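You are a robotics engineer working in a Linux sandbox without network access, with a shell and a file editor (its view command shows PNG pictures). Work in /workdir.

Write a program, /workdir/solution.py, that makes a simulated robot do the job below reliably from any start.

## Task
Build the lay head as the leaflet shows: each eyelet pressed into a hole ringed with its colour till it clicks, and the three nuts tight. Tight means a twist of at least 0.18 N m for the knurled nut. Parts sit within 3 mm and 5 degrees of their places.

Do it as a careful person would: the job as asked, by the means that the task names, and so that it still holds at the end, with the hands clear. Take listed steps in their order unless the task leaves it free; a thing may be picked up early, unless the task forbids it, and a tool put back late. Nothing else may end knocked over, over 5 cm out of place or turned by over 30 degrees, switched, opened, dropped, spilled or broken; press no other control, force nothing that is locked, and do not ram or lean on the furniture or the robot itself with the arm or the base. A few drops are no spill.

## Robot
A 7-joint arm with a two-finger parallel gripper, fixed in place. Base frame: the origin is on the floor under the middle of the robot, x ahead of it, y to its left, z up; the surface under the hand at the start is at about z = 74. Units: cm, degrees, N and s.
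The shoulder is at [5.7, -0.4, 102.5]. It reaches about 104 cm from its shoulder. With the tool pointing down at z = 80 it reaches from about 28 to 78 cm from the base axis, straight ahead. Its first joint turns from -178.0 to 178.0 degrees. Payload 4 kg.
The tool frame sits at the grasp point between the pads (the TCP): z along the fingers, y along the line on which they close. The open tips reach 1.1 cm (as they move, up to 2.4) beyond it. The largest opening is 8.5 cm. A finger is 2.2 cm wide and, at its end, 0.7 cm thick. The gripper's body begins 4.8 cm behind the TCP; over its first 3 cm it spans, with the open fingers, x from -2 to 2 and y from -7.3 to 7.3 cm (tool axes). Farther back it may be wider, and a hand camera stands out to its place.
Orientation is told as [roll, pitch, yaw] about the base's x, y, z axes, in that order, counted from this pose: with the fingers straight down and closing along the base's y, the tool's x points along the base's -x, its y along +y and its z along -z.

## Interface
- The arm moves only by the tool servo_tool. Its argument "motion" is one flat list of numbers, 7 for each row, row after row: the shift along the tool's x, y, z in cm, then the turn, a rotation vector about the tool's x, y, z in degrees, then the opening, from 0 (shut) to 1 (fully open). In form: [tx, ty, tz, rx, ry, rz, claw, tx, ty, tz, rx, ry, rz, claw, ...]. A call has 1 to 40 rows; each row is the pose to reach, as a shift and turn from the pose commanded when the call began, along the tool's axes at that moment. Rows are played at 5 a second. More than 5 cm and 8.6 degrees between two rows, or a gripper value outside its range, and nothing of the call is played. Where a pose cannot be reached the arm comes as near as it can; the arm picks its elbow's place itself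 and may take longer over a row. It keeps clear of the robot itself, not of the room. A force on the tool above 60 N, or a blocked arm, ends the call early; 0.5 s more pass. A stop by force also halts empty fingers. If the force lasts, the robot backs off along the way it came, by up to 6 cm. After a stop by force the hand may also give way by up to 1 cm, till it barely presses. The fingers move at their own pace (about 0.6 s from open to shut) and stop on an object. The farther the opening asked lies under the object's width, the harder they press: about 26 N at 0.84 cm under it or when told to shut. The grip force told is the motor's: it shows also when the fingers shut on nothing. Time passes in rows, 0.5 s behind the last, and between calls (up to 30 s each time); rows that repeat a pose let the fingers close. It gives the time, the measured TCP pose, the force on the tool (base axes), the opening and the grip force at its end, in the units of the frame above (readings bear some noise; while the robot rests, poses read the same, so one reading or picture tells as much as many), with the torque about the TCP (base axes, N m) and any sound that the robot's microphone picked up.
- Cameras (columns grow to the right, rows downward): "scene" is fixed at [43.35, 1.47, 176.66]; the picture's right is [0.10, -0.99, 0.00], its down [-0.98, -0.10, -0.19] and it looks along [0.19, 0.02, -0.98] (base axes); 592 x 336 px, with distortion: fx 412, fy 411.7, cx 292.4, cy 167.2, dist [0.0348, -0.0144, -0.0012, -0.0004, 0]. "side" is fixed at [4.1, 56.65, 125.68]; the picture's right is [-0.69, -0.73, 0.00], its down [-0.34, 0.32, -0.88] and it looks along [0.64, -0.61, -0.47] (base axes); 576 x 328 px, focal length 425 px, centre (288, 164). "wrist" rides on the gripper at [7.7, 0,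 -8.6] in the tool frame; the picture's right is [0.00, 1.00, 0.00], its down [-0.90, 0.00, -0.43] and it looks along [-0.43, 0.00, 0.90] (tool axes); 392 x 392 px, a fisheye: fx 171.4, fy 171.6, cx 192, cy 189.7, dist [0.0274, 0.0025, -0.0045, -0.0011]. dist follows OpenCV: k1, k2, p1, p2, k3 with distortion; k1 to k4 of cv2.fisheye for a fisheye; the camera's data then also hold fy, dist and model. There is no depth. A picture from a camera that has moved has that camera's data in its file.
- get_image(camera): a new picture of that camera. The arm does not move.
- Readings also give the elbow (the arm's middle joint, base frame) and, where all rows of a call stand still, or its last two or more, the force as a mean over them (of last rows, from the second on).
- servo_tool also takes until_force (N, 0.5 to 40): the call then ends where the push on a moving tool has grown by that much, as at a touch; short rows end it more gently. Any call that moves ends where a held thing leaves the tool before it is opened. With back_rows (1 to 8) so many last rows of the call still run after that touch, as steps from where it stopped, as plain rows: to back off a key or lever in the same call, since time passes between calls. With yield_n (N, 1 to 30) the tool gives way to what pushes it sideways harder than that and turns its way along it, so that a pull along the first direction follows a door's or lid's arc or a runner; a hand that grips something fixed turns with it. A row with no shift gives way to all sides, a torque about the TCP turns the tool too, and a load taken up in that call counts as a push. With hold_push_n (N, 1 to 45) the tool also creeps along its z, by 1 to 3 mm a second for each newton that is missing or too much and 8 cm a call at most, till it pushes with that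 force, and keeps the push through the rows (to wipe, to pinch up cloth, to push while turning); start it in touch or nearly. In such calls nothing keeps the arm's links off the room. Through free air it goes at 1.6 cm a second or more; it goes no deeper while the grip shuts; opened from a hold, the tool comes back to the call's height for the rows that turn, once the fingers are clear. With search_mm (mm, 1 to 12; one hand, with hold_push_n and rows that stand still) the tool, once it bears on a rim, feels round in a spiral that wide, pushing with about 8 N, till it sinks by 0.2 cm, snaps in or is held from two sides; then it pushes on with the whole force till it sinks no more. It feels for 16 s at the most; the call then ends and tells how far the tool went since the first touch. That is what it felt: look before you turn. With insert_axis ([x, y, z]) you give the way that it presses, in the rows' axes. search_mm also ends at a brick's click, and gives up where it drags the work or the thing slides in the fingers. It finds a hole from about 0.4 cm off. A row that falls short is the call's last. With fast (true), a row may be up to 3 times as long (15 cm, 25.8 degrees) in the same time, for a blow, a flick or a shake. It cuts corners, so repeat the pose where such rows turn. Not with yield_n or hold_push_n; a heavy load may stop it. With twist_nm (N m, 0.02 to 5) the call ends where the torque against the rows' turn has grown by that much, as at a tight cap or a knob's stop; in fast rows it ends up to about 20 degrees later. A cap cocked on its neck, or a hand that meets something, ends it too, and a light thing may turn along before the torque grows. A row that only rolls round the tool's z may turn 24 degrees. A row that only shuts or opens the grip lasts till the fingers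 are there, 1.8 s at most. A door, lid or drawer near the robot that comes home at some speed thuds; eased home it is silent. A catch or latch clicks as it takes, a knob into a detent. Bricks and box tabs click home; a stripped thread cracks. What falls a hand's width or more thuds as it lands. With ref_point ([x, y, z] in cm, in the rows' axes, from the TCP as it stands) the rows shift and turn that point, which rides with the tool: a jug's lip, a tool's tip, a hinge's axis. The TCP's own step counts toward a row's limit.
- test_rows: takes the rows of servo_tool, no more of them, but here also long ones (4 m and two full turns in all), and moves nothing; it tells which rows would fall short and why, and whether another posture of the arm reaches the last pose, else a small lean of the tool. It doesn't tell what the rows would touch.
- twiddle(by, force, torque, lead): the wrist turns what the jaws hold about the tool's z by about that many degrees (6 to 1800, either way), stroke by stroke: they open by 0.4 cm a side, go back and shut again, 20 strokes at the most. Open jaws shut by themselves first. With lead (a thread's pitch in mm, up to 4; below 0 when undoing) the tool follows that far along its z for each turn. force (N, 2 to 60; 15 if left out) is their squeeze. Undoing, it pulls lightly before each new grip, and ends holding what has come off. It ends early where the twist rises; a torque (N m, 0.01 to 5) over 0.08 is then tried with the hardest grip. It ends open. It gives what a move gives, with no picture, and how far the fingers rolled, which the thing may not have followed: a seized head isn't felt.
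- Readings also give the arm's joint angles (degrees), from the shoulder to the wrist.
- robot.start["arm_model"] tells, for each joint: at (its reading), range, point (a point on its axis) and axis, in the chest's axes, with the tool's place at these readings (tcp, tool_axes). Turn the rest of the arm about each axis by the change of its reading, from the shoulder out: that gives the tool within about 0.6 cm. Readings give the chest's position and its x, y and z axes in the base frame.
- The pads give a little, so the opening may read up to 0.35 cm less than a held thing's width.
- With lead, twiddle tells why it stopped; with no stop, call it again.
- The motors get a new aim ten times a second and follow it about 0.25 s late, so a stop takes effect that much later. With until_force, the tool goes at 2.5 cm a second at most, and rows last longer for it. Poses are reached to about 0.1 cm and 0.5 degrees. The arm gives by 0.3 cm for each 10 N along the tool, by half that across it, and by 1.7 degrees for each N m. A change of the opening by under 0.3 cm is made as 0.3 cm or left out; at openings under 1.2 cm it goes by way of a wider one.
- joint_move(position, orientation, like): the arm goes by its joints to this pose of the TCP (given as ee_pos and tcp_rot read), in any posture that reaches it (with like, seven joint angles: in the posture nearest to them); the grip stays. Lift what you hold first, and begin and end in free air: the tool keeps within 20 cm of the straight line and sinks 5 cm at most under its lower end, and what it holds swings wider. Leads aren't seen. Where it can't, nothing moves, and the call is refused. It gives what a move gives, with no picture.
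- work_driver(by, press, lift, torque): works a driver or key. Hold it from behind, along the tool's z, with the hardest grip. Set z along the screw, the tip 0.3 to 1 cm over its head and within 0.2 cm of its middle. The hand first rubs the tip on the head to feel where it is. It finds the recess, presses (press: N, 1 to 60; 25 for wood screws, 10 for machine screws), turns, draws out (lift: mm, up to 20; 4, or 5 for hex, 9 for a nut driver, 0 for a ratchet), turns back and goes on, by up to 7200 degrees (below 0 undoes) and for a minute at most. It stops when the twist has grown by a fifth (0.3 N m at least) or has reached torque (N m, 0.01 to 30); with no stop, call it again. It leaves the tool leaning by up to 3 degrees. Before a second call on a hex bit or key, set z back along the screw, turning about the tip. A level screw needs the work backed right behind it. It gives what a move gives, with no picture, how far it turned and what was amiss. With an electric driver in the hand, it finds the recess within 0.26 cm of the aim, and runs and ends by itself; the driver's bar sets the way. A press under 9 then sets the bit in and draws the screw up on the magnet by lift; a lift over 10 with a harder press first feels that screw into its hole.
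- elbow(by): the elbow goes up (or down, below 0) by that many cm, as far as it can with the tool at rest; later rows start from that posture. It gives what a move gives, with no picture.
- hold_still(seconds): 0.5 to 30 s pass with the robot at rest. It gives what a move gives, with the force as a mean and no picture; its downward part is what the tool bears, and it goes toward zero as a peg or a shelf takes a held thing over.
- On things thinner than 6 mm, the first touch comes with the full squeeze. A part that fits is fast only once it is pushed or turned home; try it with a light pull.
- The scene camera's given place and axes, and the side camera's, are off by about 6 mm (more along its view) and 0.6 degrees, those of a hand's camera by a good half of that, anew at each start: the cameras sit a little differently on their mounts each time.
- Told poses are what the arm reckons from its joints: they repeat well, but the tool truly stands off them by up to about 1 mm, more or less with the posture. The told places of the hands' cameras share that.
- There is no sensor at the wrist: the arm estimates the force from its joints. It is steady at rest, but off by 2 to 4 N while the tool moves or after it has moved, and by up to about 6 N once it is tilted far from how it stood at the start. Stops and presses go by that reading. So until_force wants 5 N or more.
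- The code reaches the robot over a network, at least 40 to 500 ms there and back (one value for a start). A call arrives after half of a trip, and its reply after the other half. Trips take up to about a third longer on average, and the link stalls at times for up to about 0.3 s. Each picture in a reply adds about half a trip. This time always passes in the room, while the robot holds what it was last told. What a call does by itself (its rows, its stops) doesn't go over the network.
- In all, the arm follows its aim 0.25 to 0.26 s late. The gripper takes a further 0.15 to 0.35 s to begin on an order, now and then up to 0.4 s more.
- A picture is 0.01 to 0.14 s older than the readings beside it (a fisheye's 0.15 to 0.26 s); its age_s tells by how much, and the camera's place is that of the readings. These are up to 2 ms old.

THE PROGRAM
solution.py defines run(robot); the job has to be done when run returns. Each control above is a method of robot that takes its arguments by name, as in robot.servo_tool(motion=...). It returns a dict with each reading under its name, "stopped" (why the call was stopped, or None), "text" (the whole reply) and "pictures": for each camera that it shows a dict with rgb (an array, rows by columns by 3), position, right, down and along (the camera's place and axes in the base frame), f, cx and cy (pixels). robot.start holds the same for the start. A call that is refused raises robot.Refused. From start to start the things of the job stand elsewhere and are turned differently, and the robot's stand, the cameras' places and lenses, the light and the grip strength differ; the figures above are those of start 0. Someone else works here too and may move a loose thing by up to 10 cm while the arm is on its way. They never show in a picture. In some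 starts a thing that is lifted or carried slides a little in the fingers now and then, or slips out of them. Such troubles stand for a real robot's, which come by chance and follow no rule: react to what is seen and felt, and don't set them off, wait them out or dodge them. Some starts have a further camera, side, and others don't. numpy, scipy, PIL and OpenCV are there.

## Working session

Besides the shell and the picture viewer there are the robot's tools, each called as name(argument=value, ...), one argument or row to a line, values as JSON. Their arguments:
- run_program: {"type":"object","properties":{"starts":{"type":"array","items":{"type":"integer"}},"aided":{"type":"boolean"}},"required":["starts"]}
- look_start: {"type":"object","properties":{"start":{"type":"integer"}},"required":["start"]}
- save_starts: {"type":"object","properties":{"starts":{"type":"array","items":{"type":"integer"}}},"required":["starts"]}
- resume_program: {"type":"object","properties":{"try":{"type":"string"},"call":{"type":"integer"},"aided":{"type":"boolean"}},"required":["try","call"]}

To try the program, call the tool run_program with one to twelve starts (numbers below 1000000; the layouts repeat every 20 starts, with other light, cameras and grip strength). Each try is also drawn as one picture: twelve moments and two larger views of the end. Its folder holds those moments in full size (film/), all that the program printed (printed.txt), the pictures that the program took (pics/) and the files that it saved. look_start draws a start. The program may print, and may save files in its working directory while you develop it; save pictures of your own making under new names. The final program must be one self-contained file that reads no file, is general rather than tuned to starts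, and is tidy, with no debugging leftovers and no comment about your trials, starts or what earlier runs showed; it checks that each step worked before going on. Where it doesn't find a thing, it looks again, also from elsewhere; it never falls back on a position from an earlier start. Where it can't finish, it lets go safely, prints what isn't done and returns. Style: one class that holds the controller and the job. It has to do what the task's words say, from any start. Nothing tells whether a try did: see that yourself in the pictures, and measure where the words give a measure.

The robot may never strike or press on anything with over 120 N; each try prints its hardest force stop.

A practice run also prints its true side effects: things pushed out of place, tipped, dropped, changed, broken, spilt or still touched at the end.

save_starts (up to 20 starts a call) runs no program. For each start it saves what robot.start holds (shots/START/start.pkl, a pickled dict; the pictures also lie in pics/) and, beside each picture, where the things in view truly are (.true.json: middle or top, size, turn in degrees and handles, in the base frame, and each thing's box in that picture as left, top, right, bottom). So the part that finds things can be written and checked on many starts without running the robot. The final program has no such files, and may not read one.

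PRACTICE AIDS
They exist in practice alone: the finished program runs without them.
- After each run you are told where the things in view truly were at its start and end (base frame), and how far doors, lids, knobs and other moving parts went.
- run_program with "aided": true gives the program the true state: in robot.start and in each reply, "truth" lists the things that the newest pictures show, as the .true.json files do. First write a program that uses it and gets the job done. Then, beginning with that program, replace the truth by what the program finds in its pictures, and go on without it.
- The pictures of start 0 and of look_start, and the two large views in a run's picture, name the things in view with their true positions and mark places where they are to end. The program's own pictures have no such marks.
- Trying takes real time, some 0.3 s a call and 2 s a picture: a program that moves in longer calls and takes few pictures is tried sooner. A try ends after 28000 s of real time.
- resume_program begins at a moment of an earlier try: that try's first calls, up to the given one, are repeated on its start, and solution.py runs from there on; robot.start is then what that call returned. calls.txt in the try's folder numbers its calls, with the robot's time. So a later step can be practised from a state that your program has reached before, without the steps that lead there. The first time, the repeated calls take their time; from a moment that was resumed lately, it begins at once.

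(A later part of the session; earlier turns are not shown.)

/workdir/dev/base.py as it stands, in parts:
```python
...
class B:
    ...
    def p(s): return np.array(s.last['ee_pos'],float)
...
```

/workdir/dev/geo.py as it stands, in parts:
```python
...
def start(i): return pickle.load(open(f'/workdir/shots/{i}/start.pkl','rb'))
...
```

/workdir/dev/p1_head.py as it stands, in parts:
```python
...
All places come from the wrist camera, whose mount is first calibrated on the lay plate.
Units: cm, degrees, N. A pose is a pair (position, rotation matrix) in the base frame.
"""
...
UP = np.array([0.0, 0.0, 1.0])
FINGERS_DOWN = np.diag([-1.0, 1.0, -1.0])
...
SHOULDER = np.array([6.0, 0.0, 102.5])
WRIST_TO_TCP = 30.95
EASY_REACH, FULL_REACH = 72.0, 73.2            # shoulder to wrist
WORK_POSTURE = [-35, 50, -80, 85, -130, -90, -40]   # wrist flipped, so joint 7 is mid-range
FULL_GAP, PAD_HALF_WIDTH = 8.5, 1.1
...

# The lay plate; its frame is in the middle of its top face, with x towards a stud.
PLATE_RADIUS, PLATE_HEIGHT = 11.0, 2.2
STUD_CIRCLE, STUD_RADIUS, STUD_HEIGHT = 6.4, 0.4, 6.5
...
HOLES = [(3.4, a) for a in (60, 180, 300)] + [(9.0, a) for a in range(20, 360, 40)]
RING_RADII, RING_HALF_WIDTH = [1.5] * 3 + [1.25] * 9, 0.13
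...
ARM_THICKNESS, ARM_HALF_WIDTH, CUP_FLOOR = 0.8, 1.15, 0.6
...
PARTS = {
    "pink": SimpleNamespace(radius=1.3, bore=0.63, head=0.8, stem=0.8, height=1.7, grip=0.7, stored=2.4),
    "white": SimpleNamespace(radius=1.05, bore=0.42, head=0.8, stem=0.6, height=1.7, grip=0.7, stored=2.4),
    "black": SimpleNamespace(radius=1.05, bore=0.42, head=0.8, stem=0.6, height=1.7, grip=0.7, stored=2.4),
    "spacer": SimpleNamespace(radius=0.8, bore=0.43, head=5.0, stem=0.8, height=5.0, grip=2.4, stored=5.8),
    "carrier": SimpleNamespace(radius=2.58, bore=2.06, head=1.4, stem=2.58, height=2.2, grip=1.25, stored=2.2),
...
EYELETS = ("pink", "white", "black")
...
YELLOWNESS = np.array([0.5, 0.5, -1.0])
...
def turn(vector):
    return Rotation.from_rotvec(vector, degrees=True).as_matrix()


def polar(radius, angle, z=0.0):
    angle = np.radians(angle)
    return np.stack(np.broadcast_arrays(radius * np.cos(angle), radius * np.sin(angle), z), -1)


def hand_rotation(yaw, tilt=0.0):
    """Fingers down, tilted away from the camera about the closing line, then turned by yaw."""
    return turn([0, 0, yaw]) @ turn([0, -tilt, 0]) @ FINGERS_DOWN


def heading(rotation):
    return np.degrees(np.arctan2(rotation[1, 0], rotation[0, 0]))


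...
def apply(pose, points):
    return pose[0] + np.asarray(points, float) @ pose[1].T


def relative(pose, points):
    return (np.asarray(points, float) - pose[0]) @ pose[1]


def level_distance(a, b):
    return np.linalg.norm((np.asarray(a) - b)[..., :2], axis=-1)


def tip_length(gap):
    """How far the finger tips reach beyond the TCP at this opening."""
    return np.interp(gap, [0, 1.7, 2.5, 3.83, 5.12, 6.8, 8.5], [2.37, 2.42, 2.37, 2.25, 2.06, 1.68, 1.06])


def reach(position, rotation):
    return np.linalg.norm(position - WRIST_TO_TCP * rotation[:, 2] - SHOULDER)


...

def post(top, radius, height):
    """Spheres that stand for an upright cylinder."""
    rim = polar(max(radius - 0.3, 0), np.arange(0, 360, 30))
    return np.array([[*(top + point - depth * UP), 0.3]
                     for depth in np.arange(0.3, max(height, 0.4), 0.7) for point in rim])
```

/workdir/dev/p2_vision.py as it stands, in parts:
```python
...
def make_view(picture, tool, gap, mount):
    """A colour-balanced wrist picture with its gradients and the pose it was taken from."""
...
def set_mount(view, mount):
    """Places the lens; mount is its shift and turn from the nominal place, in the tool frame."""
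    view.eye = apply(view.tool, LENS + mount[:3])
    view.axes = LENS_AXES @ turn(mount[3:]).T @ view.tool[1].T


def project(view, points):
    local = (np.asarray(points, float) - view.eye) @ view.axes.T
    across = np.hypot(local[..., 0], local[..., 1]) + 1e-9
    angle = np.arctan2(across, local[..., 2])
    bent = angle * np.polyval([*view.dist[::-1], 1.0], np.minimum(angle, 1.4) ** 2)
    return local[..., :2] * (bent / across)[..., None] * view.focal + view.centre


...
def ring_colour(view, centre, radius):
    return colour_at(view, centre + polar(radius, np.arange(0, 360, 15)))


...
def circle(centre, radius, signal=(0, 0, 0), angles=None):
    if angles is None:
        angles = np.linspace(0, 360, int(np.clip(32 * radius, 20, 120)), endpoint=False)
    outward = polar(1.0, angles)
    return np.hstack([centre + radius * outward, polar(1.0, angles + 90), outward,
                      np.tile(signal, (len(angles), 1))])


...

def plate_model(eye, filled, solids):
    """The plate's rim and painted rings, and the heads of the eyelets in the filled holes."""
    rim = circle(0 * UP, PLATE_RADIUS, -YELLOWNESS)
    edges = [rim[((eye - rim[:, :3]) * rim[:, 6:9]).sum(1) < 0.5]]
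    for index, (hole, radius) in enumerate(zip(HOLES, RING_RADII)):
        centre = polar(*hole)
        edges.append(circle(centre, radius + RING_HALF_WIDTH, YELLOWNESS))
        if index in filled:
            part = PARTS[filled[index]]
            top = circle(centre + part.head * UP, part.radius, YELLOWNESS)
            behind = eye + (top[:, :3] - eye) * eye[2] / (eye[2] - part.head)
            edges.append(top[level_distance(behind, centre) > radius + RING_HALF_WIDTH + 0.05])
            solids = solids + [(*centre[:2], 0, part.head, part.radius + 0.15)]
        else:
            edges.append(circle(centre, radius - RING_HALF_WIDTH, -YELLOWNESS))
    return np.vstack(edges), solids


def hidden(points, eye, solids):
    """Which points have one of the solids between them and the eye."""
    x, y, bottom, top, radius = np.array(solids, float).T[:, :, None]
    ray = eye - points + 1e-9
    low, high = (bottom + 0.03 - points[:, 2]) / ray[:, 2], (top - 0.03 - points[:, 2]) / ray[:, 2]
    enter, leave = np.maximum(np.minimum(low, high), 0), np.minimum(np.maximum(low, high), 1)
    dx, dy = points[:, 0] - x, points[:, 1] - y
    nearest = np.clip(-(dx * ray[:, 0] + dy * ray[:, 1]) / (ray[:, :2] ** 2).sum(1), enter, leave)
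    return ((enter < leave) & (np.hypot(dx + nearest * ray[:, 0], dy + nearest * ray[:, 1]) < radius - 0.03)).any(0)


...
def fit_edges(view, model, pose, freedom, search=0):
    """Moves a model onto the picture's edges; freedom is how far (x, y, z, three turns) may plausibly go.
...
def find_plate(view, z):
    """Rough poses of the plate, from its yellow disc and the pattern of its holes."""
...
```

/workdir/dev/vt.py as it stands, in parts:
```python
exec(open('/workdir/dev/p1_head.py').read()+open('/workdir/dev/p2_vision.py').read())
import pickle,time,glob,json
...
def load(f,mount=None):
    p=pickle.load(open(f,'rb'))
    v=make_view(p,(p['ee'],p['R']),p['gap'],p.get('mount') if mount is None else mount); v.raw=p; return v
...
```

View /workdir/start0/pics/000_scene.png

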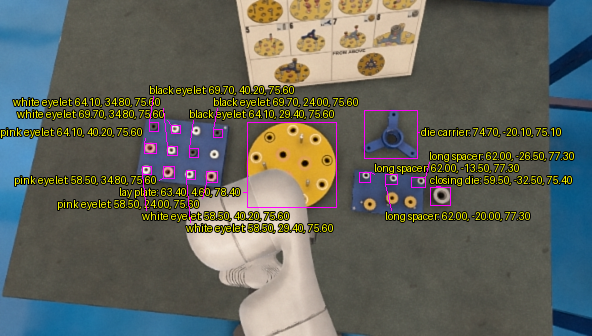

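View /workdir/start0/pics/000_side.png

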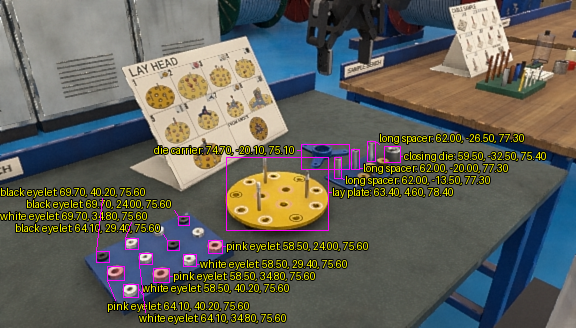

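```bash
cd /workdir && cut -c1-330 runs/005_start0/short.log | tail -22; grep -n -B3 -A14 "snap" runs/005_start0/text.log | head -60; python3 - <<'E'
import pickle,numpy as np
from scipy.spatial.transform import Rotation as Rot
np.set_printoptions(suppress=True,precision=3,linewidth=200)
for i in range(20):
    s=pickle.load(open(f'shots/{i}/start.pkl','rb')); p=s['pictures']['wrist']
    R=Rot.from_euler('xyz',s['tcp_rot'],degrees=True).as_matrix()@np.diag([-1.,1,-1])
    print(i,s['ee_pos'],s['tcp_rot'],(np.array(p['position'])-s['ee_pos'])@R,np.array(p['along'])@R,round(p['f'],1),p['rgb'].shape,np.round(s['joint angles']))
print(s['arm_model'])
E
```

```text
down slow 31.5 [58.52 34.73 81.96] e [ 0.01 -0.05 -0.04] [-0.1  0.1 -0.1] F [1.7, 1.1, -0.1] Mz -0.06 g 3.89 0.1  
up 33.0 [58.47 34.8  85.96] e [-0.04  0.02 -0.04] [-0.1  0.  -0.1] F [0.7, 0.6, -1.0] Mz -0.15 g 3.89 0.1  
down rest 35.4 [58.48 34.73 82.02] e [-0.03 -0.05  0.02] [-0.1  0.  -0.1] F [0.4, -0.4, -1.2] Mz 0.01 g 3.89 0.0  {'mean force': [0.61, -0.33, -1.37]}
 37.9 [58.48 34.73 82.01] e [-0.03 -0.05  0.01] [-0.1  0.  -0.1] F [0.3, -0.4, -1.2] Mz 0.0 g 3.89 0.0  {'mean force': [0.45, -0.4, -1.21]}
touch tray 40.7 [58.47 34.79 77.82] e [-0.04  0.01  0.32] [-0.1  0.1 -0.1] F [1.6, -0.8, 0.5] Mz -0.09 g 3.89 0.1 stopped in row 9: the force on the tool changed by as much as was asked; the commanded pose now lies on the row's line, as far along as the tool got {'stopped in row 9': "the force on the tool changed by as much as w
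lift 41.5 [58.54 34.82 78.09] e [0.07 0.03 0.02] [-0.  -0.1  0. ] F [1.4, -0.2, -0.3] Mz -0.08 g 3.89 0.0  
grip 43.4 [58.54 34.81 78.1 ] e [0.07 0.02 0.03] [-0.  -0.1  0. ] F [1.5, -0.2, -0.2] Mz -0.08 g 2.61 25.4  {'mean force': [1.47, -0.24, -0.23]}
pull 46.4 [58.49 34.78 81.08] e [ 0.02 -0.01  0.01] [-0.  -0.1  0. ] F [1.6, 1.0, -0.8] Mz -0.2 g 2.61 26.0  
 48.5 [58.48 34.79 87.1 ] e [0.01 0.   0.03] [-0.   0.   0.1] F [1.2, 0.1, -1.5] Mz 0.0 g 2.61 26.3  
over 50.7 [60.15  5.53 86.91] e [ 0.08 -0.   -0.09] [ 0.1 -0.   0.1] F [0.9, 1.1, -1.0] Mz -0.14 g 2.61 25.8  
near 52.9 [60.19  5.54 80.19] e [ 0.12  0.01 -0.01] [-0.  -0.1  0.1] F [1.0, 1.3, -0.3] Mz -0.06 g 2.61 25.8  
touch 55.9 [60.16  5.56 79.39] e [0.09 0.03 1.19] [0. 0. 0.] F [1.1, 1.6, 0.4] Mz -0.07 g 2.61 26.2 stopped in row 7: the force on the tool changed by as much as was asked; the commanded pose now lies on the row's line, as far along as the tool got {'stopped in row 7': "the force on the tool changed by as much as was asked; the 
press 59.5 [60.16  5.56 78.66] e [0.   0.   1.07] [-0.  -0.1  0. ] F [-4.7, -0.3, 18.9] Mz -0.02 g 2.61 25.9  {'heard': 'snap'}
open 62.6 [60.23  5.76 78.67] e [0.07 0.2  1.08] [-0.1 -0.   0.4] F [3.1, 3.9, 0.2] Mz 0.14 g 3.8 0.0  {'mean force': [2.47, 3.12, 0.37]}
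 63.4 [60.11  5.51 80.55] e [-0.05 -0.05 -0.04] [0. 0. 0.] F [1.2, 1.1, 0.1] Mz 0.0 g 3.83 0.1  
 66.6 [60.1   5.53 80.58] e [-0.06 -0.03 -0.01] [0. 0. 0.] F [1.4, 0.9, 0.0] Mz -0.02 g 0.0 21.4  {'mean force': [1.42, 0.84, 0.0]}
top touch 68.5 [60.16  5.49 79.39] e [ 0.   -0.07  1.8 ] [0. 0. 0.] F [0.0, 1.5, 1.1] Mz 0.0 g 0.0 21.0 stopped in row 7: the force on the tool changed by as much as was asked; the commanded pose now lies on the row's line, as far along as the tool got {'stopped in row 7': "the force on the tool changed by as much as was asked; 
top press 71.0 [60.17  5.5  79.37] e [0.01 0.01 1.98] [-0.2 -0.2 -0. ] F [-10.3, -1.4, 35.4] Mz 0.01 g 0.0 15.8  
 71.8 [60.17  5.48 81.33] e [ 0.01 -0.01 -0.06] [-0.  -0.1  0. ] F [1.5, 0.9, -0.8] Mz -0.09 g 0.0 21.5  
 73.8 [63.26  4.57 80.92] e [-0.07  0.   -0.08] [ 0.1  0.2 -0. ] F [0.5, 1.2, 0.0] Mz -0.03 g 0.0 20.9  
plate touch 77.5 [63.33  4.57 78.56] e [0.   0.   0.56] [0. 0. 0.] F [1.2, 1.0, -0.2] Mz -0.07 g 0.0 21.5 stopped in row 15: the force on the tool changed by as much as was asked; the commanded pose now lies on the row's line, as far along as the tool got {'stopped in row 15': "the force on the tool changed by as much as was ask
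 79.4 [63.28  4.53 89.9 ] e [-0.05 -0.04 -0.1 ] [0. 0. 0.] F [2.4, -0.2, 0.2] Mz -0.04 g 0.0 20.8  
353-joints allow a turn about the tool's z of: [160.0, -230.0]
354-chest position: [-0.08, -0.02, 102.48]
355-chest axes: [[1.0, 0.0, 0.0005], [0.0, 1.0, 0.0001], [-0.0005, -0.0001, 1.0]]
356:heard: snap
357-
358-time_s: 62.6
359-ee_pos: [60.23, 5.76, 78.67]
360-tcp_rot: [-0.2, 0.1, 0.3]
361-ft_force: [3.1, 3.9, 0.2]
362-mean force: [2.47, 3.12, 0.37]
363-moment: [-0.19, 0.27, 0.14]
364-finger_gap: 3.8
365-finger_force: 0.0
366-joint angles: [-23.4, 65.0, -61.8, 82.8, -120.6, -68.4, -46.6]
367-elbow: [40.41, -15.79, 120.79]
368-joints allow a turn about the tool's z of: [160.0, -230.0]
369-chest position: [-0.02, 0.0, 102.48]
370-chest axes: [[1.0, 0.0, -0.0001], [0.0, 1.0, -0.0001], [0.0001, 0.0001, 1.0]]
0 [45.62, 5.92, 109.13] [0.0, 0.0, 0.0] [ 7.77 -0.03 -8.69] [-0.431 -0.     0.902] 171.4 (392, 392, 3) [-34.  22. -62.  83.  19.  87. 152.]
1 [31.6, 30.93, 102.11] [0.1, 0.0, -0.1] [ 7.63   0.032 -8.69 ] [-0.431 -0.001  0.902] 171.4 (392, 392, 3) [ 45.  14.  -6.  94.   2.  71. 128.]
2 [48.86, -23.73, 101.88] [0.0, 0.0, 0.0] [ 7.74 -0.05 -8.7 ] [-0.43   0.001  0.903] 171.4 (392, 392, 3) [  -7.   28.   36.   79.  -16.   78. -137.]
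3 [32.25, 35.61, 104.77] [-0.1, 0.0, 0.3] [ 7.77   0.015 -8.71 ] [-0.431  0.     0.903] 171.4 (392, 392, 3) [ 51.  19.  -4.  83.   1.  78. 126.]
4 [48.47, 12.03, 103.08] [0.0, 0.1, -0.1] [ 7.755 -0.094 -8.686] [-0.431  0.001  0.902] 171.4 (392, 392, 3) [-23.  32. -64.  84.  29.  82. 138.]
5 [49.09, -23.38, 106.61] [0.0, 0.0, 0.0] [ 7.66  0.03 -8.67] [-0.43   0.001  0.903] 171.4 (392, 392, 3) [  -8.   27.   35.   72.  -15.   86. -139.]
6 [47.57, -26.26, 102.84] [0.0, -0.1, 0.0] [ 7.635  0.04  -8.693] [-0.429  0.     0.903] 171.4 (392, 392, 3) [ -13.   28.   32.   77.  -15.   80. -135.]
7 [43.66, -32.36, 107.92] [0.0, 0.0, 0.0] [ 7.64 -0.03 -8.65] [-0.431  0.     0.902] 171.4 (392, 392, 3) [ -30.   26.   18.   68.   -8.   88. -133.]
8 [45.53, -6.2, 109.68] [0.0, 0.1, -0.1] [ 7.625 -0.053 -8.657] [-0.43  -0.     0.903] 171.4 (392, 392, 3) [  10.   12.   25.   84.   -5.   85. -166.]
9 [45.99, -0.31, 109.0] [0.0, 0.0, 0.0] [ 7.68 -0.03 -8.68] [-0.43  -0.002  0.903] 171.4 (392, 392, 3) [127. -42.  79.  86.  42. 100. 137.]
10 [45.73, 29.4, 105.07] [0.1, 0.0, 0.0] [ 7.72  -0.035 -8.63 ] [-0.431 -0.     0.902] 171.4 (392, 392, 3) [ 31.  26. -10.  72.   4.  82. 140.]
11 [43.88, -13.35, 109.8] [0.0, 0.0, 0.0] [ 7.6  -0.02 -8.71] [-0.431  0.     0.902] 171.4 (392, 392, 3) [   8.   13.   36.   84.   -8.   85. -152.]
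12 [38.23, 25.61, 99.99] [0.0, -0.1, -0.1] [ 7.615  0.007 -8.713] [-0.429  0.001  0.903] 171.4 (392, 392, 3) [ 26.  18. -17.  95.   5.  68. 136.]
13 [37.87, -29.43, 105.34] [0.0, 0.0, -0.1] [ 7.69  -0.063 -8.71 ] [-0.431 -0.003  0.902] 171.4 (392, 392, 3) [ -36.   17.    9.   84.   -3.   78. -134.]
14 [44.35, 22.03, 106.36] [0.1, -0.1, 0.1] [ 7.645  0.029 -8.683] [-0.429 -0.001  0.903] 171.4 (392, 392, 3) [  8.  21. -32.  80.  11.  82. 140.]
15 [45.7, 5.0, 105.49] [0.0, 0.0, 0.0] [ 7.63 -0.06 -8.68] [-0.43   0.001  0.903] 171.4 (392, 392, 3) [-36.  24. -64.  89.  21.  81. 151.]
16 [54.27, -3.55, 99.31] [0.0, -0.1, 0.0] [ 7.605 -0.05  -8.673] [-0.43  -0.002  0.903] 171.4 (392, 392, 3) [  24.   30.   45.   84.  -22.   75. -156.]
17 [45.84, -2.97, 102.75] [0.0, 0.0, 0.0] [ 7.63 -0.09 -8.7 ] [-0.429 -0.001  0.903] 171.4 (392, 392, 3) [124. -50.  78.  96.  48.  95. 134.]
18 [44.71, 10.72, 109.85] [0.0, 0.0, 0.0] [ 7.66  0.1  -8.69] [-0.431  0.002  0.902] 171.4 (392, 392, 3) [-30.  25. -70.  82.  23.  89. 142.]
19 [45.29, -8.16, 104.91] [0.1, -0.2, -0.2] [ 7.66   0.028 -8.667] [-0.431  0.002  0.902] 171.4 (392, 392, 3) [  11.   14.   30.   92.   -7.   76. -160.]
{'at': [11.41, 13.71, 30.12, 91.7, -7.24, 76.32, -160.44], 'range': [[-175.0, 175.0], [-126.0, 126.0], [-175.0, 175.0], [2.0, 145.0], [-175.0, 175.0], [-117.0, 117.0], [-175.0, 175.0]], 'point': [[6.0, 0.0, -12.84], [6.11, -0.53, 0.0], [11.12, -0.17, 20.44], [16.2, 1.42, 40.8], [35.48, -4.79, 35.85], [45.19, -8.24, 33.38], [45.26, -8.18, 16.63]], 'axis': [[0.0, 0.0, 1.0], [-0.1978, 0.9802, 0.0], [-0.2323, -0.0469, -0.9715], [0.3068, 0.9443, -0.1189], [-0.9157, 0.327, 0.2337], [0.3371, 0.9415, 0.0036], [-0.0039, -0.0024, 1.0]], 'slides': [False, False, False, False, False, False, False], 'tcp': [45.32, -8.15, 2.43], 'tool_axes':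 [[-1.0, 0.0025, -0.0039], [0.0025, 1.0, 0.0024], [0.0039, 0.0024, -1.0]]}
```

```bash
cd /workdir && grep -A22 "fingers rolled" runs/006_start0/text.log | tail -32; grep -n "joint angles\|joints allow" runs/006_start0/text.log | sed -n '85,105p'
```

```text
ft_force: [1.1, 1.7, -1.0]
mean force: [0.99, 1.7, -1.01]
moment: [-0.23, 0.09, -0.09]
finger_gap: 4.09
finger_force: 0.0
joint angles: [-10.4, 53.0, -43.2, 73.2, -145.0, -67.7, -58.3]
elbow: [38.68, -6.69, 128.1]
chest position: [-0.03, -0.01, 102.48]
chest axes: [[1.0, 0.0, 0.0], [0.0, 1.0, 0.0], [0.0, 0.0, 1.0]]
fingers rolled: 810.0
strokes: 7
stopped: the twist at the wrist rose to the torque asked for

time_s: 314.0
ee_pos: [61.85, 10.76, 90.56]
tcp_rot: [0.5, 1.1, -24.0]
ft_force: [0.8, 1.0, -1.0]
moment: [-0.06, 0.21, -0.09]
finger_gap: 4.36
finger_force: 0.0
joint angles: [-10.6, 49.8, -44.8, 69.5, -147.2, -73.9, -56.6]
elbow: [37.19, -6.61, 129.99]
joints allow a turn about the tool's z of: [130.0, -250.0]
chest position: [-0.03, -0.01, 102.48]
chest axes: [[1.0, 0.0, 0.0], [0.0, 1.0, 0.0], [0.0, 0.0, 1.0]]

time_s: 318.1
ee_pos: [59.53, -32.57, 89.9]
tcp_rot: [0.3, 0.1, -0.1]
ft_force: [1.5, 0.8, -0.9]
moment: [-0.11, 0.21, -0.22]
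finger_gap: 5.54
563:joints allow a turn about the tool's z of: [180.0, -210.0]
575:joint angles: [-50.2, 66.6, -67.0, 89.1, -115.5, -69.4, -29.3]
577:joints allow a turn about the tool's z of: [180.0, -210.0]
588:joint angles: [-51.5, 58.6, -73.9, 83.6, -123.6, -79.9, -24.4]
590:joints allow a turn about the tool's z of: [180.0, -210.0]
601:joint angles: [-17.7, 60.2, -68.8, 71.7, -125.1, -81.6, -45.8]
603:joints allow a turn about the tool's z of: [160.0, -230.0]
614:joint angles: [-17.7, 61.6, -67.7, 73.3, -124.1, -79.3, -46.6]
616:joints allow a turn about the tool's z of: [160.0, -230.0]
627:joint angles: [-17.6, 62.0, -67.3, 73.8, -123.7, -78.5, -47.0]
629:joints allow a turn about the tool's z of: [160.0, -230.0]
642:joint angles: [-14.0, 56.3, -54.3, 73.8, -134.6, -71.9, -40.8]
657:joint angles: [1.9, 46.1, -16.4, 74.9, -167.1, -60.7, -159.6]
672:joint angles: [-10.4, 53.0, -43.2, 73.2, -145.0, -67.7, -58.3]
687:joint angles: [-10.6, 49.8, -44.8, 69.5, -147.2, -73.9, -56.6]
689:joints allow a turn about the tool's z of: [130.0, -250.0]
700:joint angles: [-49.0, 58.6, -49.7, 53.9, -139.1, -82.1, 10.5]
702:joints allow a turn about the tool's z of: [200.0, -170.0]
713:joint angles: [-49.6, 64.0, -47.4, 60.5, -135.8, -71.7, 7.1]
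715:joints allow a turn about the tool's z of: [200.0, -180.0]
726:joint angles: [-49.7, 66.1, -46.5, 61.8, -134.7, -68.7, 6.3]
```

```bash
cd /workdir && df -h . | tail -1 && ls runs/006_start0/pics | head -5 && python3 - <<'E'
import re
s=open('dev/p1_head.py').read()
s=s.replace('''def heading(rotation):''','''def pose_of(stance):
    return np.array(stance[:3], float), hand_rotation(*stance[3:])


def stance_of(pose, yaw_near):
    (x, y, z), rotation = pose
    yaw = np.degrees(np.arctan2(-rotation[0, 1], rotation[1, 1]))
    tilt = np.degrees(np.arctan2(rotation[:, 2] @ polar(1.0, yaw), -rotation[2, 2]))
    return np.array([x, y, z, yaw_near + wrapped(yaw - yaw_near, 360), tilt])


def raised(stance, height):
    return stance + [0, 0, height, 0, 0]


def wrapped(angle, period):
    return (angle + period / 2) % period - period / 2


def bearing(point):
    return np.degrees(np.arctan2(point[1], point[0] - SHOULDER[0]))


def heading(rotation):''')
s=s.replace('''def reach(position, rotation):
    return np.linalg.norm(position - WRIST_TO_TCP * rotation[:, 2] - SHOULDER)
''','''def wrist_of(stance):
    """The wrist's place as seen from the shoulder."""
    return stance[:3] - WRIST_TO_TCP * hand_rotation(*stance[3:])[:, 2] - SHOULDER


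def reach(stance):
    return np.linalg.norm(wrist_of(stance))


def within_reach(stance):
    """The stance, drawn level towards the shoulder if the arm cannot get there."""
    wrist = wrist_of(stance)
    share = np.sqrt(FULL_REACH ** 2 - wrist[2] ** 2) / np.hypot(*wrist[:2])
    return stance + np.r_[wrist[:2] * min(share - 1, 0), 0, 0, 0]
''')
s=s.replace('''Units: cm, degrees, N. A pose is a pair (position, rotation matrix) in the base frame.''','''Units: cm, degrees, N. A pose is a pair (position, rotation matrix) in the base frame; a stance is a
pose of the hand, written as (x, y, z, yaw, tilt).''')
s=s.replace('''# The lay plate;''','''TABLE_LEVEL = 74.0                              # roughly; a touch on the plate refines it

# The lay plate;''')
open('dev/p1_head.py','w').write(s)
E
cat > dev/p3_ctrl.py <<'E'

# ---------------------------------------------------------------- the controller and the job

class LayHeadBuilder:
    """Takes the arm through the leaflet's steps and checks each by sight, touch or sound."""

    def __init__(self, robot):
        self.robot = robot
        self.sounds = ""
        self.read(robot.start)
        self.aim, self.stance = self.tool, stance_of(self.tool, 0)
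        self.opening = FULL_GAP
        self.mount = np.zeros(6)
        self.table = TABLE_LEVEL
        self.plate = None
        self.colours = []                              # of the rings, hole by hole
        self.fitted = []                               # (kind, seat in the plate's frame)
        self.stock = {kind: [] for kind in PARTS}      # poses of the loose parts seen
        self.held = None

    # ------------------------------------------------------------ moving

    def read(self, reply):
        self.reply, self.gap = reply, reply["finger_gap"]
        rotation = Rotation.from_euler("xyz", reply["tcp_rot"], degrees=True).as_matrix() @ FINGERS_DOWN
        self.tool = np.array(reply["ee_pos"], float), rotation
        self.sounds += str(reply.get("heard") or "")

    def resync(self, turned=0.0):
        """Takes the measured pose for the commanded one, after a call that moved the arm by itself."""
        self.aim, self.stance = self.tool, stance_of(self.tool, self.stance[3] + turned)

    def move(self, *path, gap=None, step=4.0, rest=0, **options):
        """Moves through stances on straight lines. Returns whether a force ended the move."""
        self.opening = self.opening if gap is None else min(gap, FULL_GAP)
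        stances = [self.stance]
        for goal in path:
            change = goal - stances[-1]
            count = int(np.ceil(max(np.linalg.norm(change[:3]) / step, np.linalg.norm(change[3:]) / 7, 1)))
            stances += list(np.linspace(stances[-1], goal, count + 1)[1:])
        stances += stances[-1:] * rest
        for first in range(1, len(stances), 24):
            leg = stances[first:first + 24]
            rows = [[*relative(self.aim, stance[:3]),
                     *Rotation.from_matrix(self.aim[1].T @ hand_rotation(*stance[3:])).as_rotvec(degrees=True),
                     self.opening / FULL_GAP] for stance in leg]
            self.read(self.robot.servo_tool(motion=np.ravel(rows).tolist(), **options))
            stop = self.reply["stopped"] or ""
            if "row's line" in stop:
                along = leg[-1] - self.stance
                self.stance = self.stance + along * ((self.tool[0] - self.stance[:3]) @ along[:3]
                                                     / (along[:3] @ along[:3]))
                self.aim = pose_of(self.stance)
            elif stop or "hold_push_n" in options:
                self.resync()
            else:
                self.stance, self.aim = leg[-1], pose_of(leg[-1])
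            self.check_held()
            if stop:
                return True
        return False

    def check_held(self):
        if self.held and self.gap < self.held.gap - 0.3:
            self.held = None
            raise RuntimeError("the part slipped out of the fingers")

    def clear_level(self):
        """The height of the TCP at which the fingers and what they hold pass over the work."""
        below = 2.6
        if self.held:
            below = max(below, self.held.pose[0][2] + PARTS[self.held.kind].height)
        return self.table + PLATE_HEIGHT + STUD_HEIGHT + 2.2 + below

    def travel(self, goal, gap=None):
        """Goes up, across and down to a stance."""
        level = self.clear_level()
        up, over = (within_reach(raised(stance, max(level - stance[2], 0))) for stance in (self.stance, goal))
        path = [up, up] * bool(up[2] > self.stance[2] + 0.3) + [over] + [over, goal] * bool(over[2] > goal[2])
        if self.move(*path, gap=gap, step=3.0 if self.held else 4.0, rest=1):
            raise RuntimeError("the way was blocked: " + self.reply["stopped"])

    def take_work_posture(self):
        """Flips the wrist, high over the near edge of the table."""
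        for place in ([48, 0, 104], [44, 10, 108], [44, -10, 108]):
            try:
                self.read(self.robot.joint_move(position=place, orientation=[0, 0, 0], like=WORK_POSTURE))
            except self.robot.Refused:
                continue
            self.resync()
            return
        raise RuntimeError("the arm cannot take its working posture")

    # ------------------------------------------------------------ looking

    def look(self):
        """A picture from the hand at rest; the commanded pose is also drawn towards the measured one."""
        self.read(self.robot.hold_still(seconds=0.5))
        self.check_held()
        picture = self.robot.get_image(camera="wrist")["pictures"]["wrist"]
        return make_view(picture, self.tool, self.gap, self.mount)

    def views_of_table(self, near):
        """Pictures from a fan of viewpoints over the table, beginning with those nearest to a point."""
        for radius, tilt, bearings in ((62, 12, range(-36, 37, 18)), (70, 24, range(-27, 28, 18)),
                                       (46, 0, range(-45, 46, 30)), (62, 12, (-54, 54))):
            for angle in sorted(bearings, key=lambda angle: abs(angle - bearing(near))):
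                x, y, _ = SHOULDER + polar(radius, angle)
                self.travel(within_reach(np.array([x, y, self.table + 18, angle, tilt])),
                            gap=None if self.held else FULL_GAP)
                yield self.look()

    def solids(self):
        """What stands on the plate or hangs over it, as cylinders in the plate's frame."""
        solids = [(*polar(*stud)[:2], 0, STUD_HEIGHT, STUD_RADIUS + 0.2) for stud in STUDS]
        parts = [(kind, seat) for kind, seat in self.fitted if kind not in EYELETS]
        if self.held:
            position, rotation = self.held_pose()
            parts.append((self.held.kind, (relative(self.plate, position), self.plate[1].T @ rotation)))
        for kind, pose in parts:
            solids += [(*top[:2], top[2] - height, top[2], radius + 0.15)
                       for top, radius, height in cylinders(kind, pose)]
        return solids

    def fit_plate(self, view, pose, freedom=(0.5, 0.5, 0, 0, 0, 2), search=2):
        filled = [(kind, seat) for kind, seat in self.fitted if kind in EYELETS]
        solids = self.solids()
        return fit_edges(view, lambda eye: plate_model(eye, filled, solids), pose, freedom, search)

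    def detect_plate(self, view, freedom=(1, 1, 0, 0, 0, 4)):
        """The best fit of the plate anywhere in a picture."""
        thirds = (0, 120, 240) if self.fitted else (0,)
        fits = [self.fit_plate(view, (centre, turn([0, 0, third]) @ rotation), freedom, search=3)
                for centre, rotation in find_plate(view, self.table + PLATE_HEIGHT) for third in thirds]
        return max(fits, key=lambda fit: fit.quality, default=SimpleNamespace(quality=0))

    def over_plate(self, height, yaw=0.0):
        return within_reach(np.array([*(self.plate[0] + height * UP), yaw, 0.0]))

    def search_plate(self, freedom=(1, 1, 0, 0, 0, 4)):
        """Looks over the table until the plate shows, and then again from right above it."""
        for view in self.views_of_table(self.plate[0] if self.plate else polar(60, 0)):
            rough = self.detect_plate(view, freedom)
            if rough.quality > 0.3:
                self.plate = self.plate or rough.pose
                self.travel(within_reach(np.array([*rough.pose[0][:2] + [2, 0], self.table + 17, 0, 0])))
                fit = self.detect_plate(self.look(), freedom)
                if fit.quality > 0.6:
                    self.plate = (np.r_[fit.pose[0][:2], self.table + PLATE_HEIGHT], turn([0, 0, heading(fit.pose[1])]))
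                    return
        raise RuntimeError("the lay plate is not to be seen")

    def measure_table(self):
        """Touches the middle of the plate with shut fingers."""
        yaw = wrapped(heading(self.plate[1]), 60)
        self.travel(self.over_plate(12, yaw), gap=0)
        touching = self.over_plate(tip_length(0), yaw)
        if self.move(raised(touching, 1.2), step=0.5, until_force=8) \
                or not self.move(raised(touching, -1.5), step=0.2, until_force=6):
            raise RuntimeError("the plate was not where it was seen")
        self.move(raised(self.stance, -0.3), rest=1)
        level = self.tool[0][2] - tip_length(0)
        self.table, self.plate[0][2] = level - PLATE_HEIGHT, level

    def calibrate(self):
        """Finds the camera's true mount from pictures of the plate all round, and reads the rings."""
        views, fits = [], []
        for height, yaw in ((11.5, -100), (18, -55), (11.5, 0), (18, 55), (11.5, 100)):
            self.travel(self.over_plate(height, yaw), gap=FULL_GAP)
            views.append(self.look())
        for freedom, search in (((1, 1, 0.5, 1, 1, 2), 9), ((0.1, 0.1, 0.1, 0.2, 0.2, 0.3), 0)):
            fits = [self.fit_plate(view, self.plate, freedom, search) for view in views]
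            if min(fit.quality for fit in fits) < 0.5:
                raise RuntimeError("the plate did not stay in sight")
            mount, self.plate, error = adjust_mount(views, fits, self.plate)
        if error > 0.35:
            raise RuntimeError("the pictures of the plate disagree")
        self.mount = mount
        self.colours = [ring_kind(views, apply(self.plate, polar(*hole)), radius)
                        for hole, radius in zip(HOLES, RING_RADII)]

    def prepare(self):
        self.search_plate(freedom=(1, 1, 0.5, 1, 1, 4))
        self.measure_table()
        self.calibrate()
E
python3 - <<'E'
s=open('/workdir/dev/p2_vision.py').read()
old=s[s.index('def plate_model'):s.index('def hidden')]
new='''def plate_model(eye, eyelets, solids):
    """The plate's rim and painted rings, and the heads of the eyelets (kind, seat) that are in."""
    rim = circle(0 * UP, PLATE_RADIUS, -YELLOWNESS)
    edges = [rim[((eye - rim[:, :3]) * rim[:, 6:9]).sum(1) < 0.5]]
    for hole, radius in zip(HOLES, RING_RADII):
        centre = polar(*hole)
        edges.append(circle(centre, radius + RING_HALF_WIDTH, YELLOWNESS))
        part = next((PARTS[kind] for kind, seat in eyelets if level_distance(seat[0], centre) < 0.5), None)
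        if part:
            top = circle(centre + part.head * UP, part.radius, YELLOWNESS)
            behind = eye + (top[:, :3] - eye) * eye[2] / (eye[2] - part.head)
            edges.append(top[level_distance(behind, centre) > radius + RING_HALF_WIDTH + 0.05])
            solids = solids + [(*centre[:2], 0, part.head, part.radius + 0.15)]
        else:
            edges.append(circle(centre, radius - RING_HALF_WIDTH, -YELLOWNESS))
    return np.vstack(edges), solids


'''
s=s.replace(old,new)
s+='''

def adjust_mount(views, fits, plate):
    """The camera mount and plate pose that suit all the fits together, and the typical miss in pixels."""
    def posed(values):
        return plate[0] + [*values[6:8], 0], turn([0, 0, values[8]]) @ plate[1]

    def misses(values):
        for view in views:
            set_mount(view, values[:6])
        return np.concatenate([((project(view, apply(posed(values), fit.points)) - fit.targets) * fit.normals).sum(1)
                               for view, fit in zip(views, fits)])

    best = least_squares(lambda values: np.r_[misses(values), 0.5 * values[:6]], np.zeros(9),
                         loss="soft_l1", f_scale=0.3).x
    return best[:6], posed(best), np.median(np.abs(misses(best)))


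def ring_kind(views, centre, radius):
    """The colour of a painted ring, told against the yellow round it."""
    red, green, blue = np.nanmedian([(ring_colour(view, centre, radius) - around) / around[0] for view in views
                                     for around in [ring_colour(view, centre, radius + 0.45)]], 0)
    return "black" if red < -0.25 else "pink" if green < red - 0.05 else "white"
'''
open('/workdir/dev/p2_vision.py','w').write(s)
s=open('/workdir/dev/p1_head.py').read()
s=s.replace('''def post(top''','''def cylinders(kind, pose):
    """Upright cylinders (top, radius, height) that together fill a part."""
    part = PARTS[kind]
    if kind != "carrier":
        return [(pose[0], part.radius, part.height)]
    return [(pose[0], part.radius, part.height)] + [
        (apply(pose, polar(radius, angle, -part.head)), ARM_HALF_WIDTH, ARM_THICKNESS)
        for _, angle in STUDS for radius in np.linspace(2.8, STUD_CIRCLE, 5)]


def post(top''')
open('/workdir/dev/p1_head.py','w').write(s)
E
cat > dev/tail_log.py <<'E'


# ---- dev logging
import pickle as _pk, time as _t, traceback as _tb
np.set_printoptions(suppress=True,precision=2,linewidth=250)
_L=open('short.log','w'); _S=dict(n=0,depth=0,truth=None,b=None,calls=0)
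def log(*a): print(' '*_S['depth'],*a,file=_L,flush=True)
_SKIP=('time_s','ee_pos','tcp_rot','ft_force','moment','finger_gap','finger_force','stopped','text','pictures','truth','elbow','chest position','chest axes','joint angles',"joints allow a turn about the tool's z of",'arm_model','mean force')
def _r(x):
    if isinstance(x,SimpleNamespace):
        if hasattr(x,'quality'): return f"fit({_r(getattr(x,'pose',None))},q={x.quality:.2f},n={getattr(x,'count',0)})"
        if hasattr(x,'image'): return 'view'
        return '{'+','.join(f'{k}={_r(v)}' for k,v in vars(x).items())+'}'
    if isinstance(x,tuple) and len(x)==2 and getattr(x[1],'shape',0)==(3,3): return f"P({np.round(x[0],2)},{Rotation.from_matrix(x[1]).as_rotvec(degrees=True).round(1)})"
    if isinstance(x,(list,tuple)): return '['+','.join(_r(v) for v in x[:14])+']'
    if isinstance(x,float): return f'{x:.2f}'
    return str(x)[:150]
class _Proxy:
    def __init__(s,r): s._r=r; s.start=r.start; s.Refused=r.Refused
    def __getattr__(s,name):
        f=getattr(s._r,name)
        def g(**kw):
            try: l=f(**kw)
            except s.Refused as e: log('REFUSED',name,e); raise
            _S['calls']+=1; b=_S['b']
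            if name=='get_image':
                p=dict(l['pictures'][kw['camera']]); p['png']=cv2.imencode('.png',p.pop('rgb'))[1]
                _pk.dump(dict(p,ee=b.tool[0],R=b.tool[1],gap=b.gap,mount=b.mount,truth=l.get('truth'),plate=b.plate,held=b.held and vars(b.held),fitted=b.fitted,table=b.table),open(f"v{_S['n']:03d}.pkl",'wb'))
                log(f"#{_S['calls']} PIC v{_S['n']:03d}"); _S['n']+=1; return l
            if name=='test_rows': log(l['text']); return l
            e=''
            if name=='servo_tool':
                e=np.array(l['ee_pos'])-apply(b.aim,kw['motion'][-7:-4])
            st=(l['stopped'] or '').replace('the force on the tool changed by as much as was asked; the commanded pose now lies on the row\'s line, as far along as the tool got','TOUCH')
            log(f"#{_S['calls']}",name[:5],l['time_s'],np.array(l['ee_pos']),l['tcp_rot'],'e',e,'F',l.get('mean force') or l['ft_force'],'Mz',l['moment'][2],'g',l['finger_gap'],l['finger_force'],'q',np.round(l['joint angles']).astype(int) if name!='hold_still' else '',{k:v for k,v in kw.items() if k not in('motion','seconds')} or '',st,{k:v for k,v in l.items() if k not in _SKIP and not k.startswith('stopped')} or '')
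            return l
        return g
def _wrap(name,f):
    def g(s,*a,**k):
        _S['b']=s; quiet=name in('fit_plate','fit_held','detect_plate')
        if not quiet: log('>',name,*[_r(x) for x in a],k or '')
        _S['depth']+=1
        try: out=f(s,*a,**k)
        except Exception as e:
            _S['depth']-=1; log('!',name,repr(e))
            if not isinstance(e,RuntimeError): log(_tb.format_exc())
            raise
        _S['depth']-=1
        if out is not None: log('<',name,_r(out))
        return out
    return g
for _n,_f in list(vars(LayHeadBuilder).items()):
    if callable(_f) and _n not in('__init__','read','resync','move','check_held','clear_level','look','solids','over_plate','held_pose','views_of_table','travel','obstacles','stance_for','height_over','clearance','best_yaw','seat_pose'): setattr(LayHeadBuilder,_n,_wrap(_n,_f))
_run=run
def run(robot):
    try: _run(_Proxy(robot))
    finally:
        b=_S['b']; log('END mount',b.mount,'plate',_r(b.plate),'table',b.table,b.colours,'cpu',_t.process_time())
E
cat > dev/p4_test.py <<'E'

def run(robot):
    b=LayHeadBuilder(robot); b.take_work_posture(); b.prepare()
    for k,v in zip(range(9),b.views_of_table(polar(60,60))): pass
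    print(b.mount.round(2),b.plate[0].round(2),round(heading(b.plate[1]),1),''.join(c[0] for c in b.colours))
E
cat dev/p1_head.py dev/p2_vision.py dev/p3_ctrl.py dev/p4_test.py dev/tail_log.py > solution.py; python3 -c "import solution" && rm -f short.log
```

```text
/dev/vda        252G  1.5G   80G   2% /
000_scene.json
000_scene.png
000_side.json
000_side.png
000_wrist.json
```

run_program(
  starts=[9],
  aided=true,
)

```text
start 9: the program ran to its end; ended at 108 s after 59 calls; force stops 0; side effects: none; picture: runs/007_start9/film.png
truly, at the start (base frame, cm): lay plate middle [64.7, 3.1, 78.4], turned -81.0 degrees; die carrier middle [73.1, -20.3, 75.1], turned -84.0 degrees; closing die middle [71.1, -33.4, 75.4], turned -117.0 degrees; long spacer middle [62.0, -13.5, 77.3], turned -90.0 degrees; long spacer middle [62.0, -20.0, 77.3], turned -90.0 degrees; long spacer middle [62.0, -26.5, 77.3], turned -90.0 degrees; pink eyelet middle [58.5, 34.8, 75.6], turned -90.0 degrees; pink eyelet middle [64.0, 40.1, 75.6], turned -78.0 degrees; pink eyelet middle [58.5, 24.0, 75.6], turned -90.0 degrees; black eyelet middle [64.1, 29.4, 75.6], turned -90.0 degrees; white eyelet middle [69.7, 34.8, 75.6], turned -90.0 degrees; white eyelet middle [58.5, 40.2, 75.6], turned -90.0 degrees; black eyelet middle [69.7, 24.0, 75.6], turned -90.0 degrees; white eyelet middle [58.5, 29.4, 75.6], turned -90.0 degrees; white eyelet middle [64.1, 34.8, 75.6], turned -90.0 degrees; black eyelet middle [69.7, 40.2, 75.6], turned -90.0 degrees
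truly, at the end (base frame, cm): lay plate middle [64.7, 3.1, 78.4], turned -81.0 degrees; die carrier middle [73.1, -20.3, 75.1], turned -84.0 degrees; closing die middle [71.1, -33.4, 75.4], turned -117.0 degrees; long spacer middle [62.0, -13.5, 77.3], turned -90.0 degrees; long spacer middle [62.0, -20.0, 77.3], turned -90.0 degrees; long spacer middle [62.0, -26.5, 77.3], turned -90.0 degrees; pink eyelet middle [58.5, 34.8, 75.6], turned -90.0 degrees; pink eyelet middle [64.0, 40.1, 75.6], turned -78.0 degrees; pink eyelet middle [58.5, 24.0, 75.6], turned -90.0 degrees; black eyelet middle [64.1, 29.4, 75.6], turned -90.0 degrees; white eyelet middle [69.7, 34.8, 75.6], turned -90.0 degrees; white eyelet middle [58.5, 40.2, 75.6], turned -90.0 degrees; black eyelet middle [69.7, 24.0, 75.6], turned -90.0 degrees; white eyelet middle [58.5, 29.4, 75.6], turned -90.0 degrees; white eyelet middle [64.1, 34.8, 75.6], turned -90.0 degrees; black eyelet middle [69.7, 40.2, 75.6], turned -90.0 degrees
[-0.31  0.12  1.13 -0.22 -0.51  0.08] [64.68  3.15 76.18] 9.2 wwwwpwwbwwbw
```

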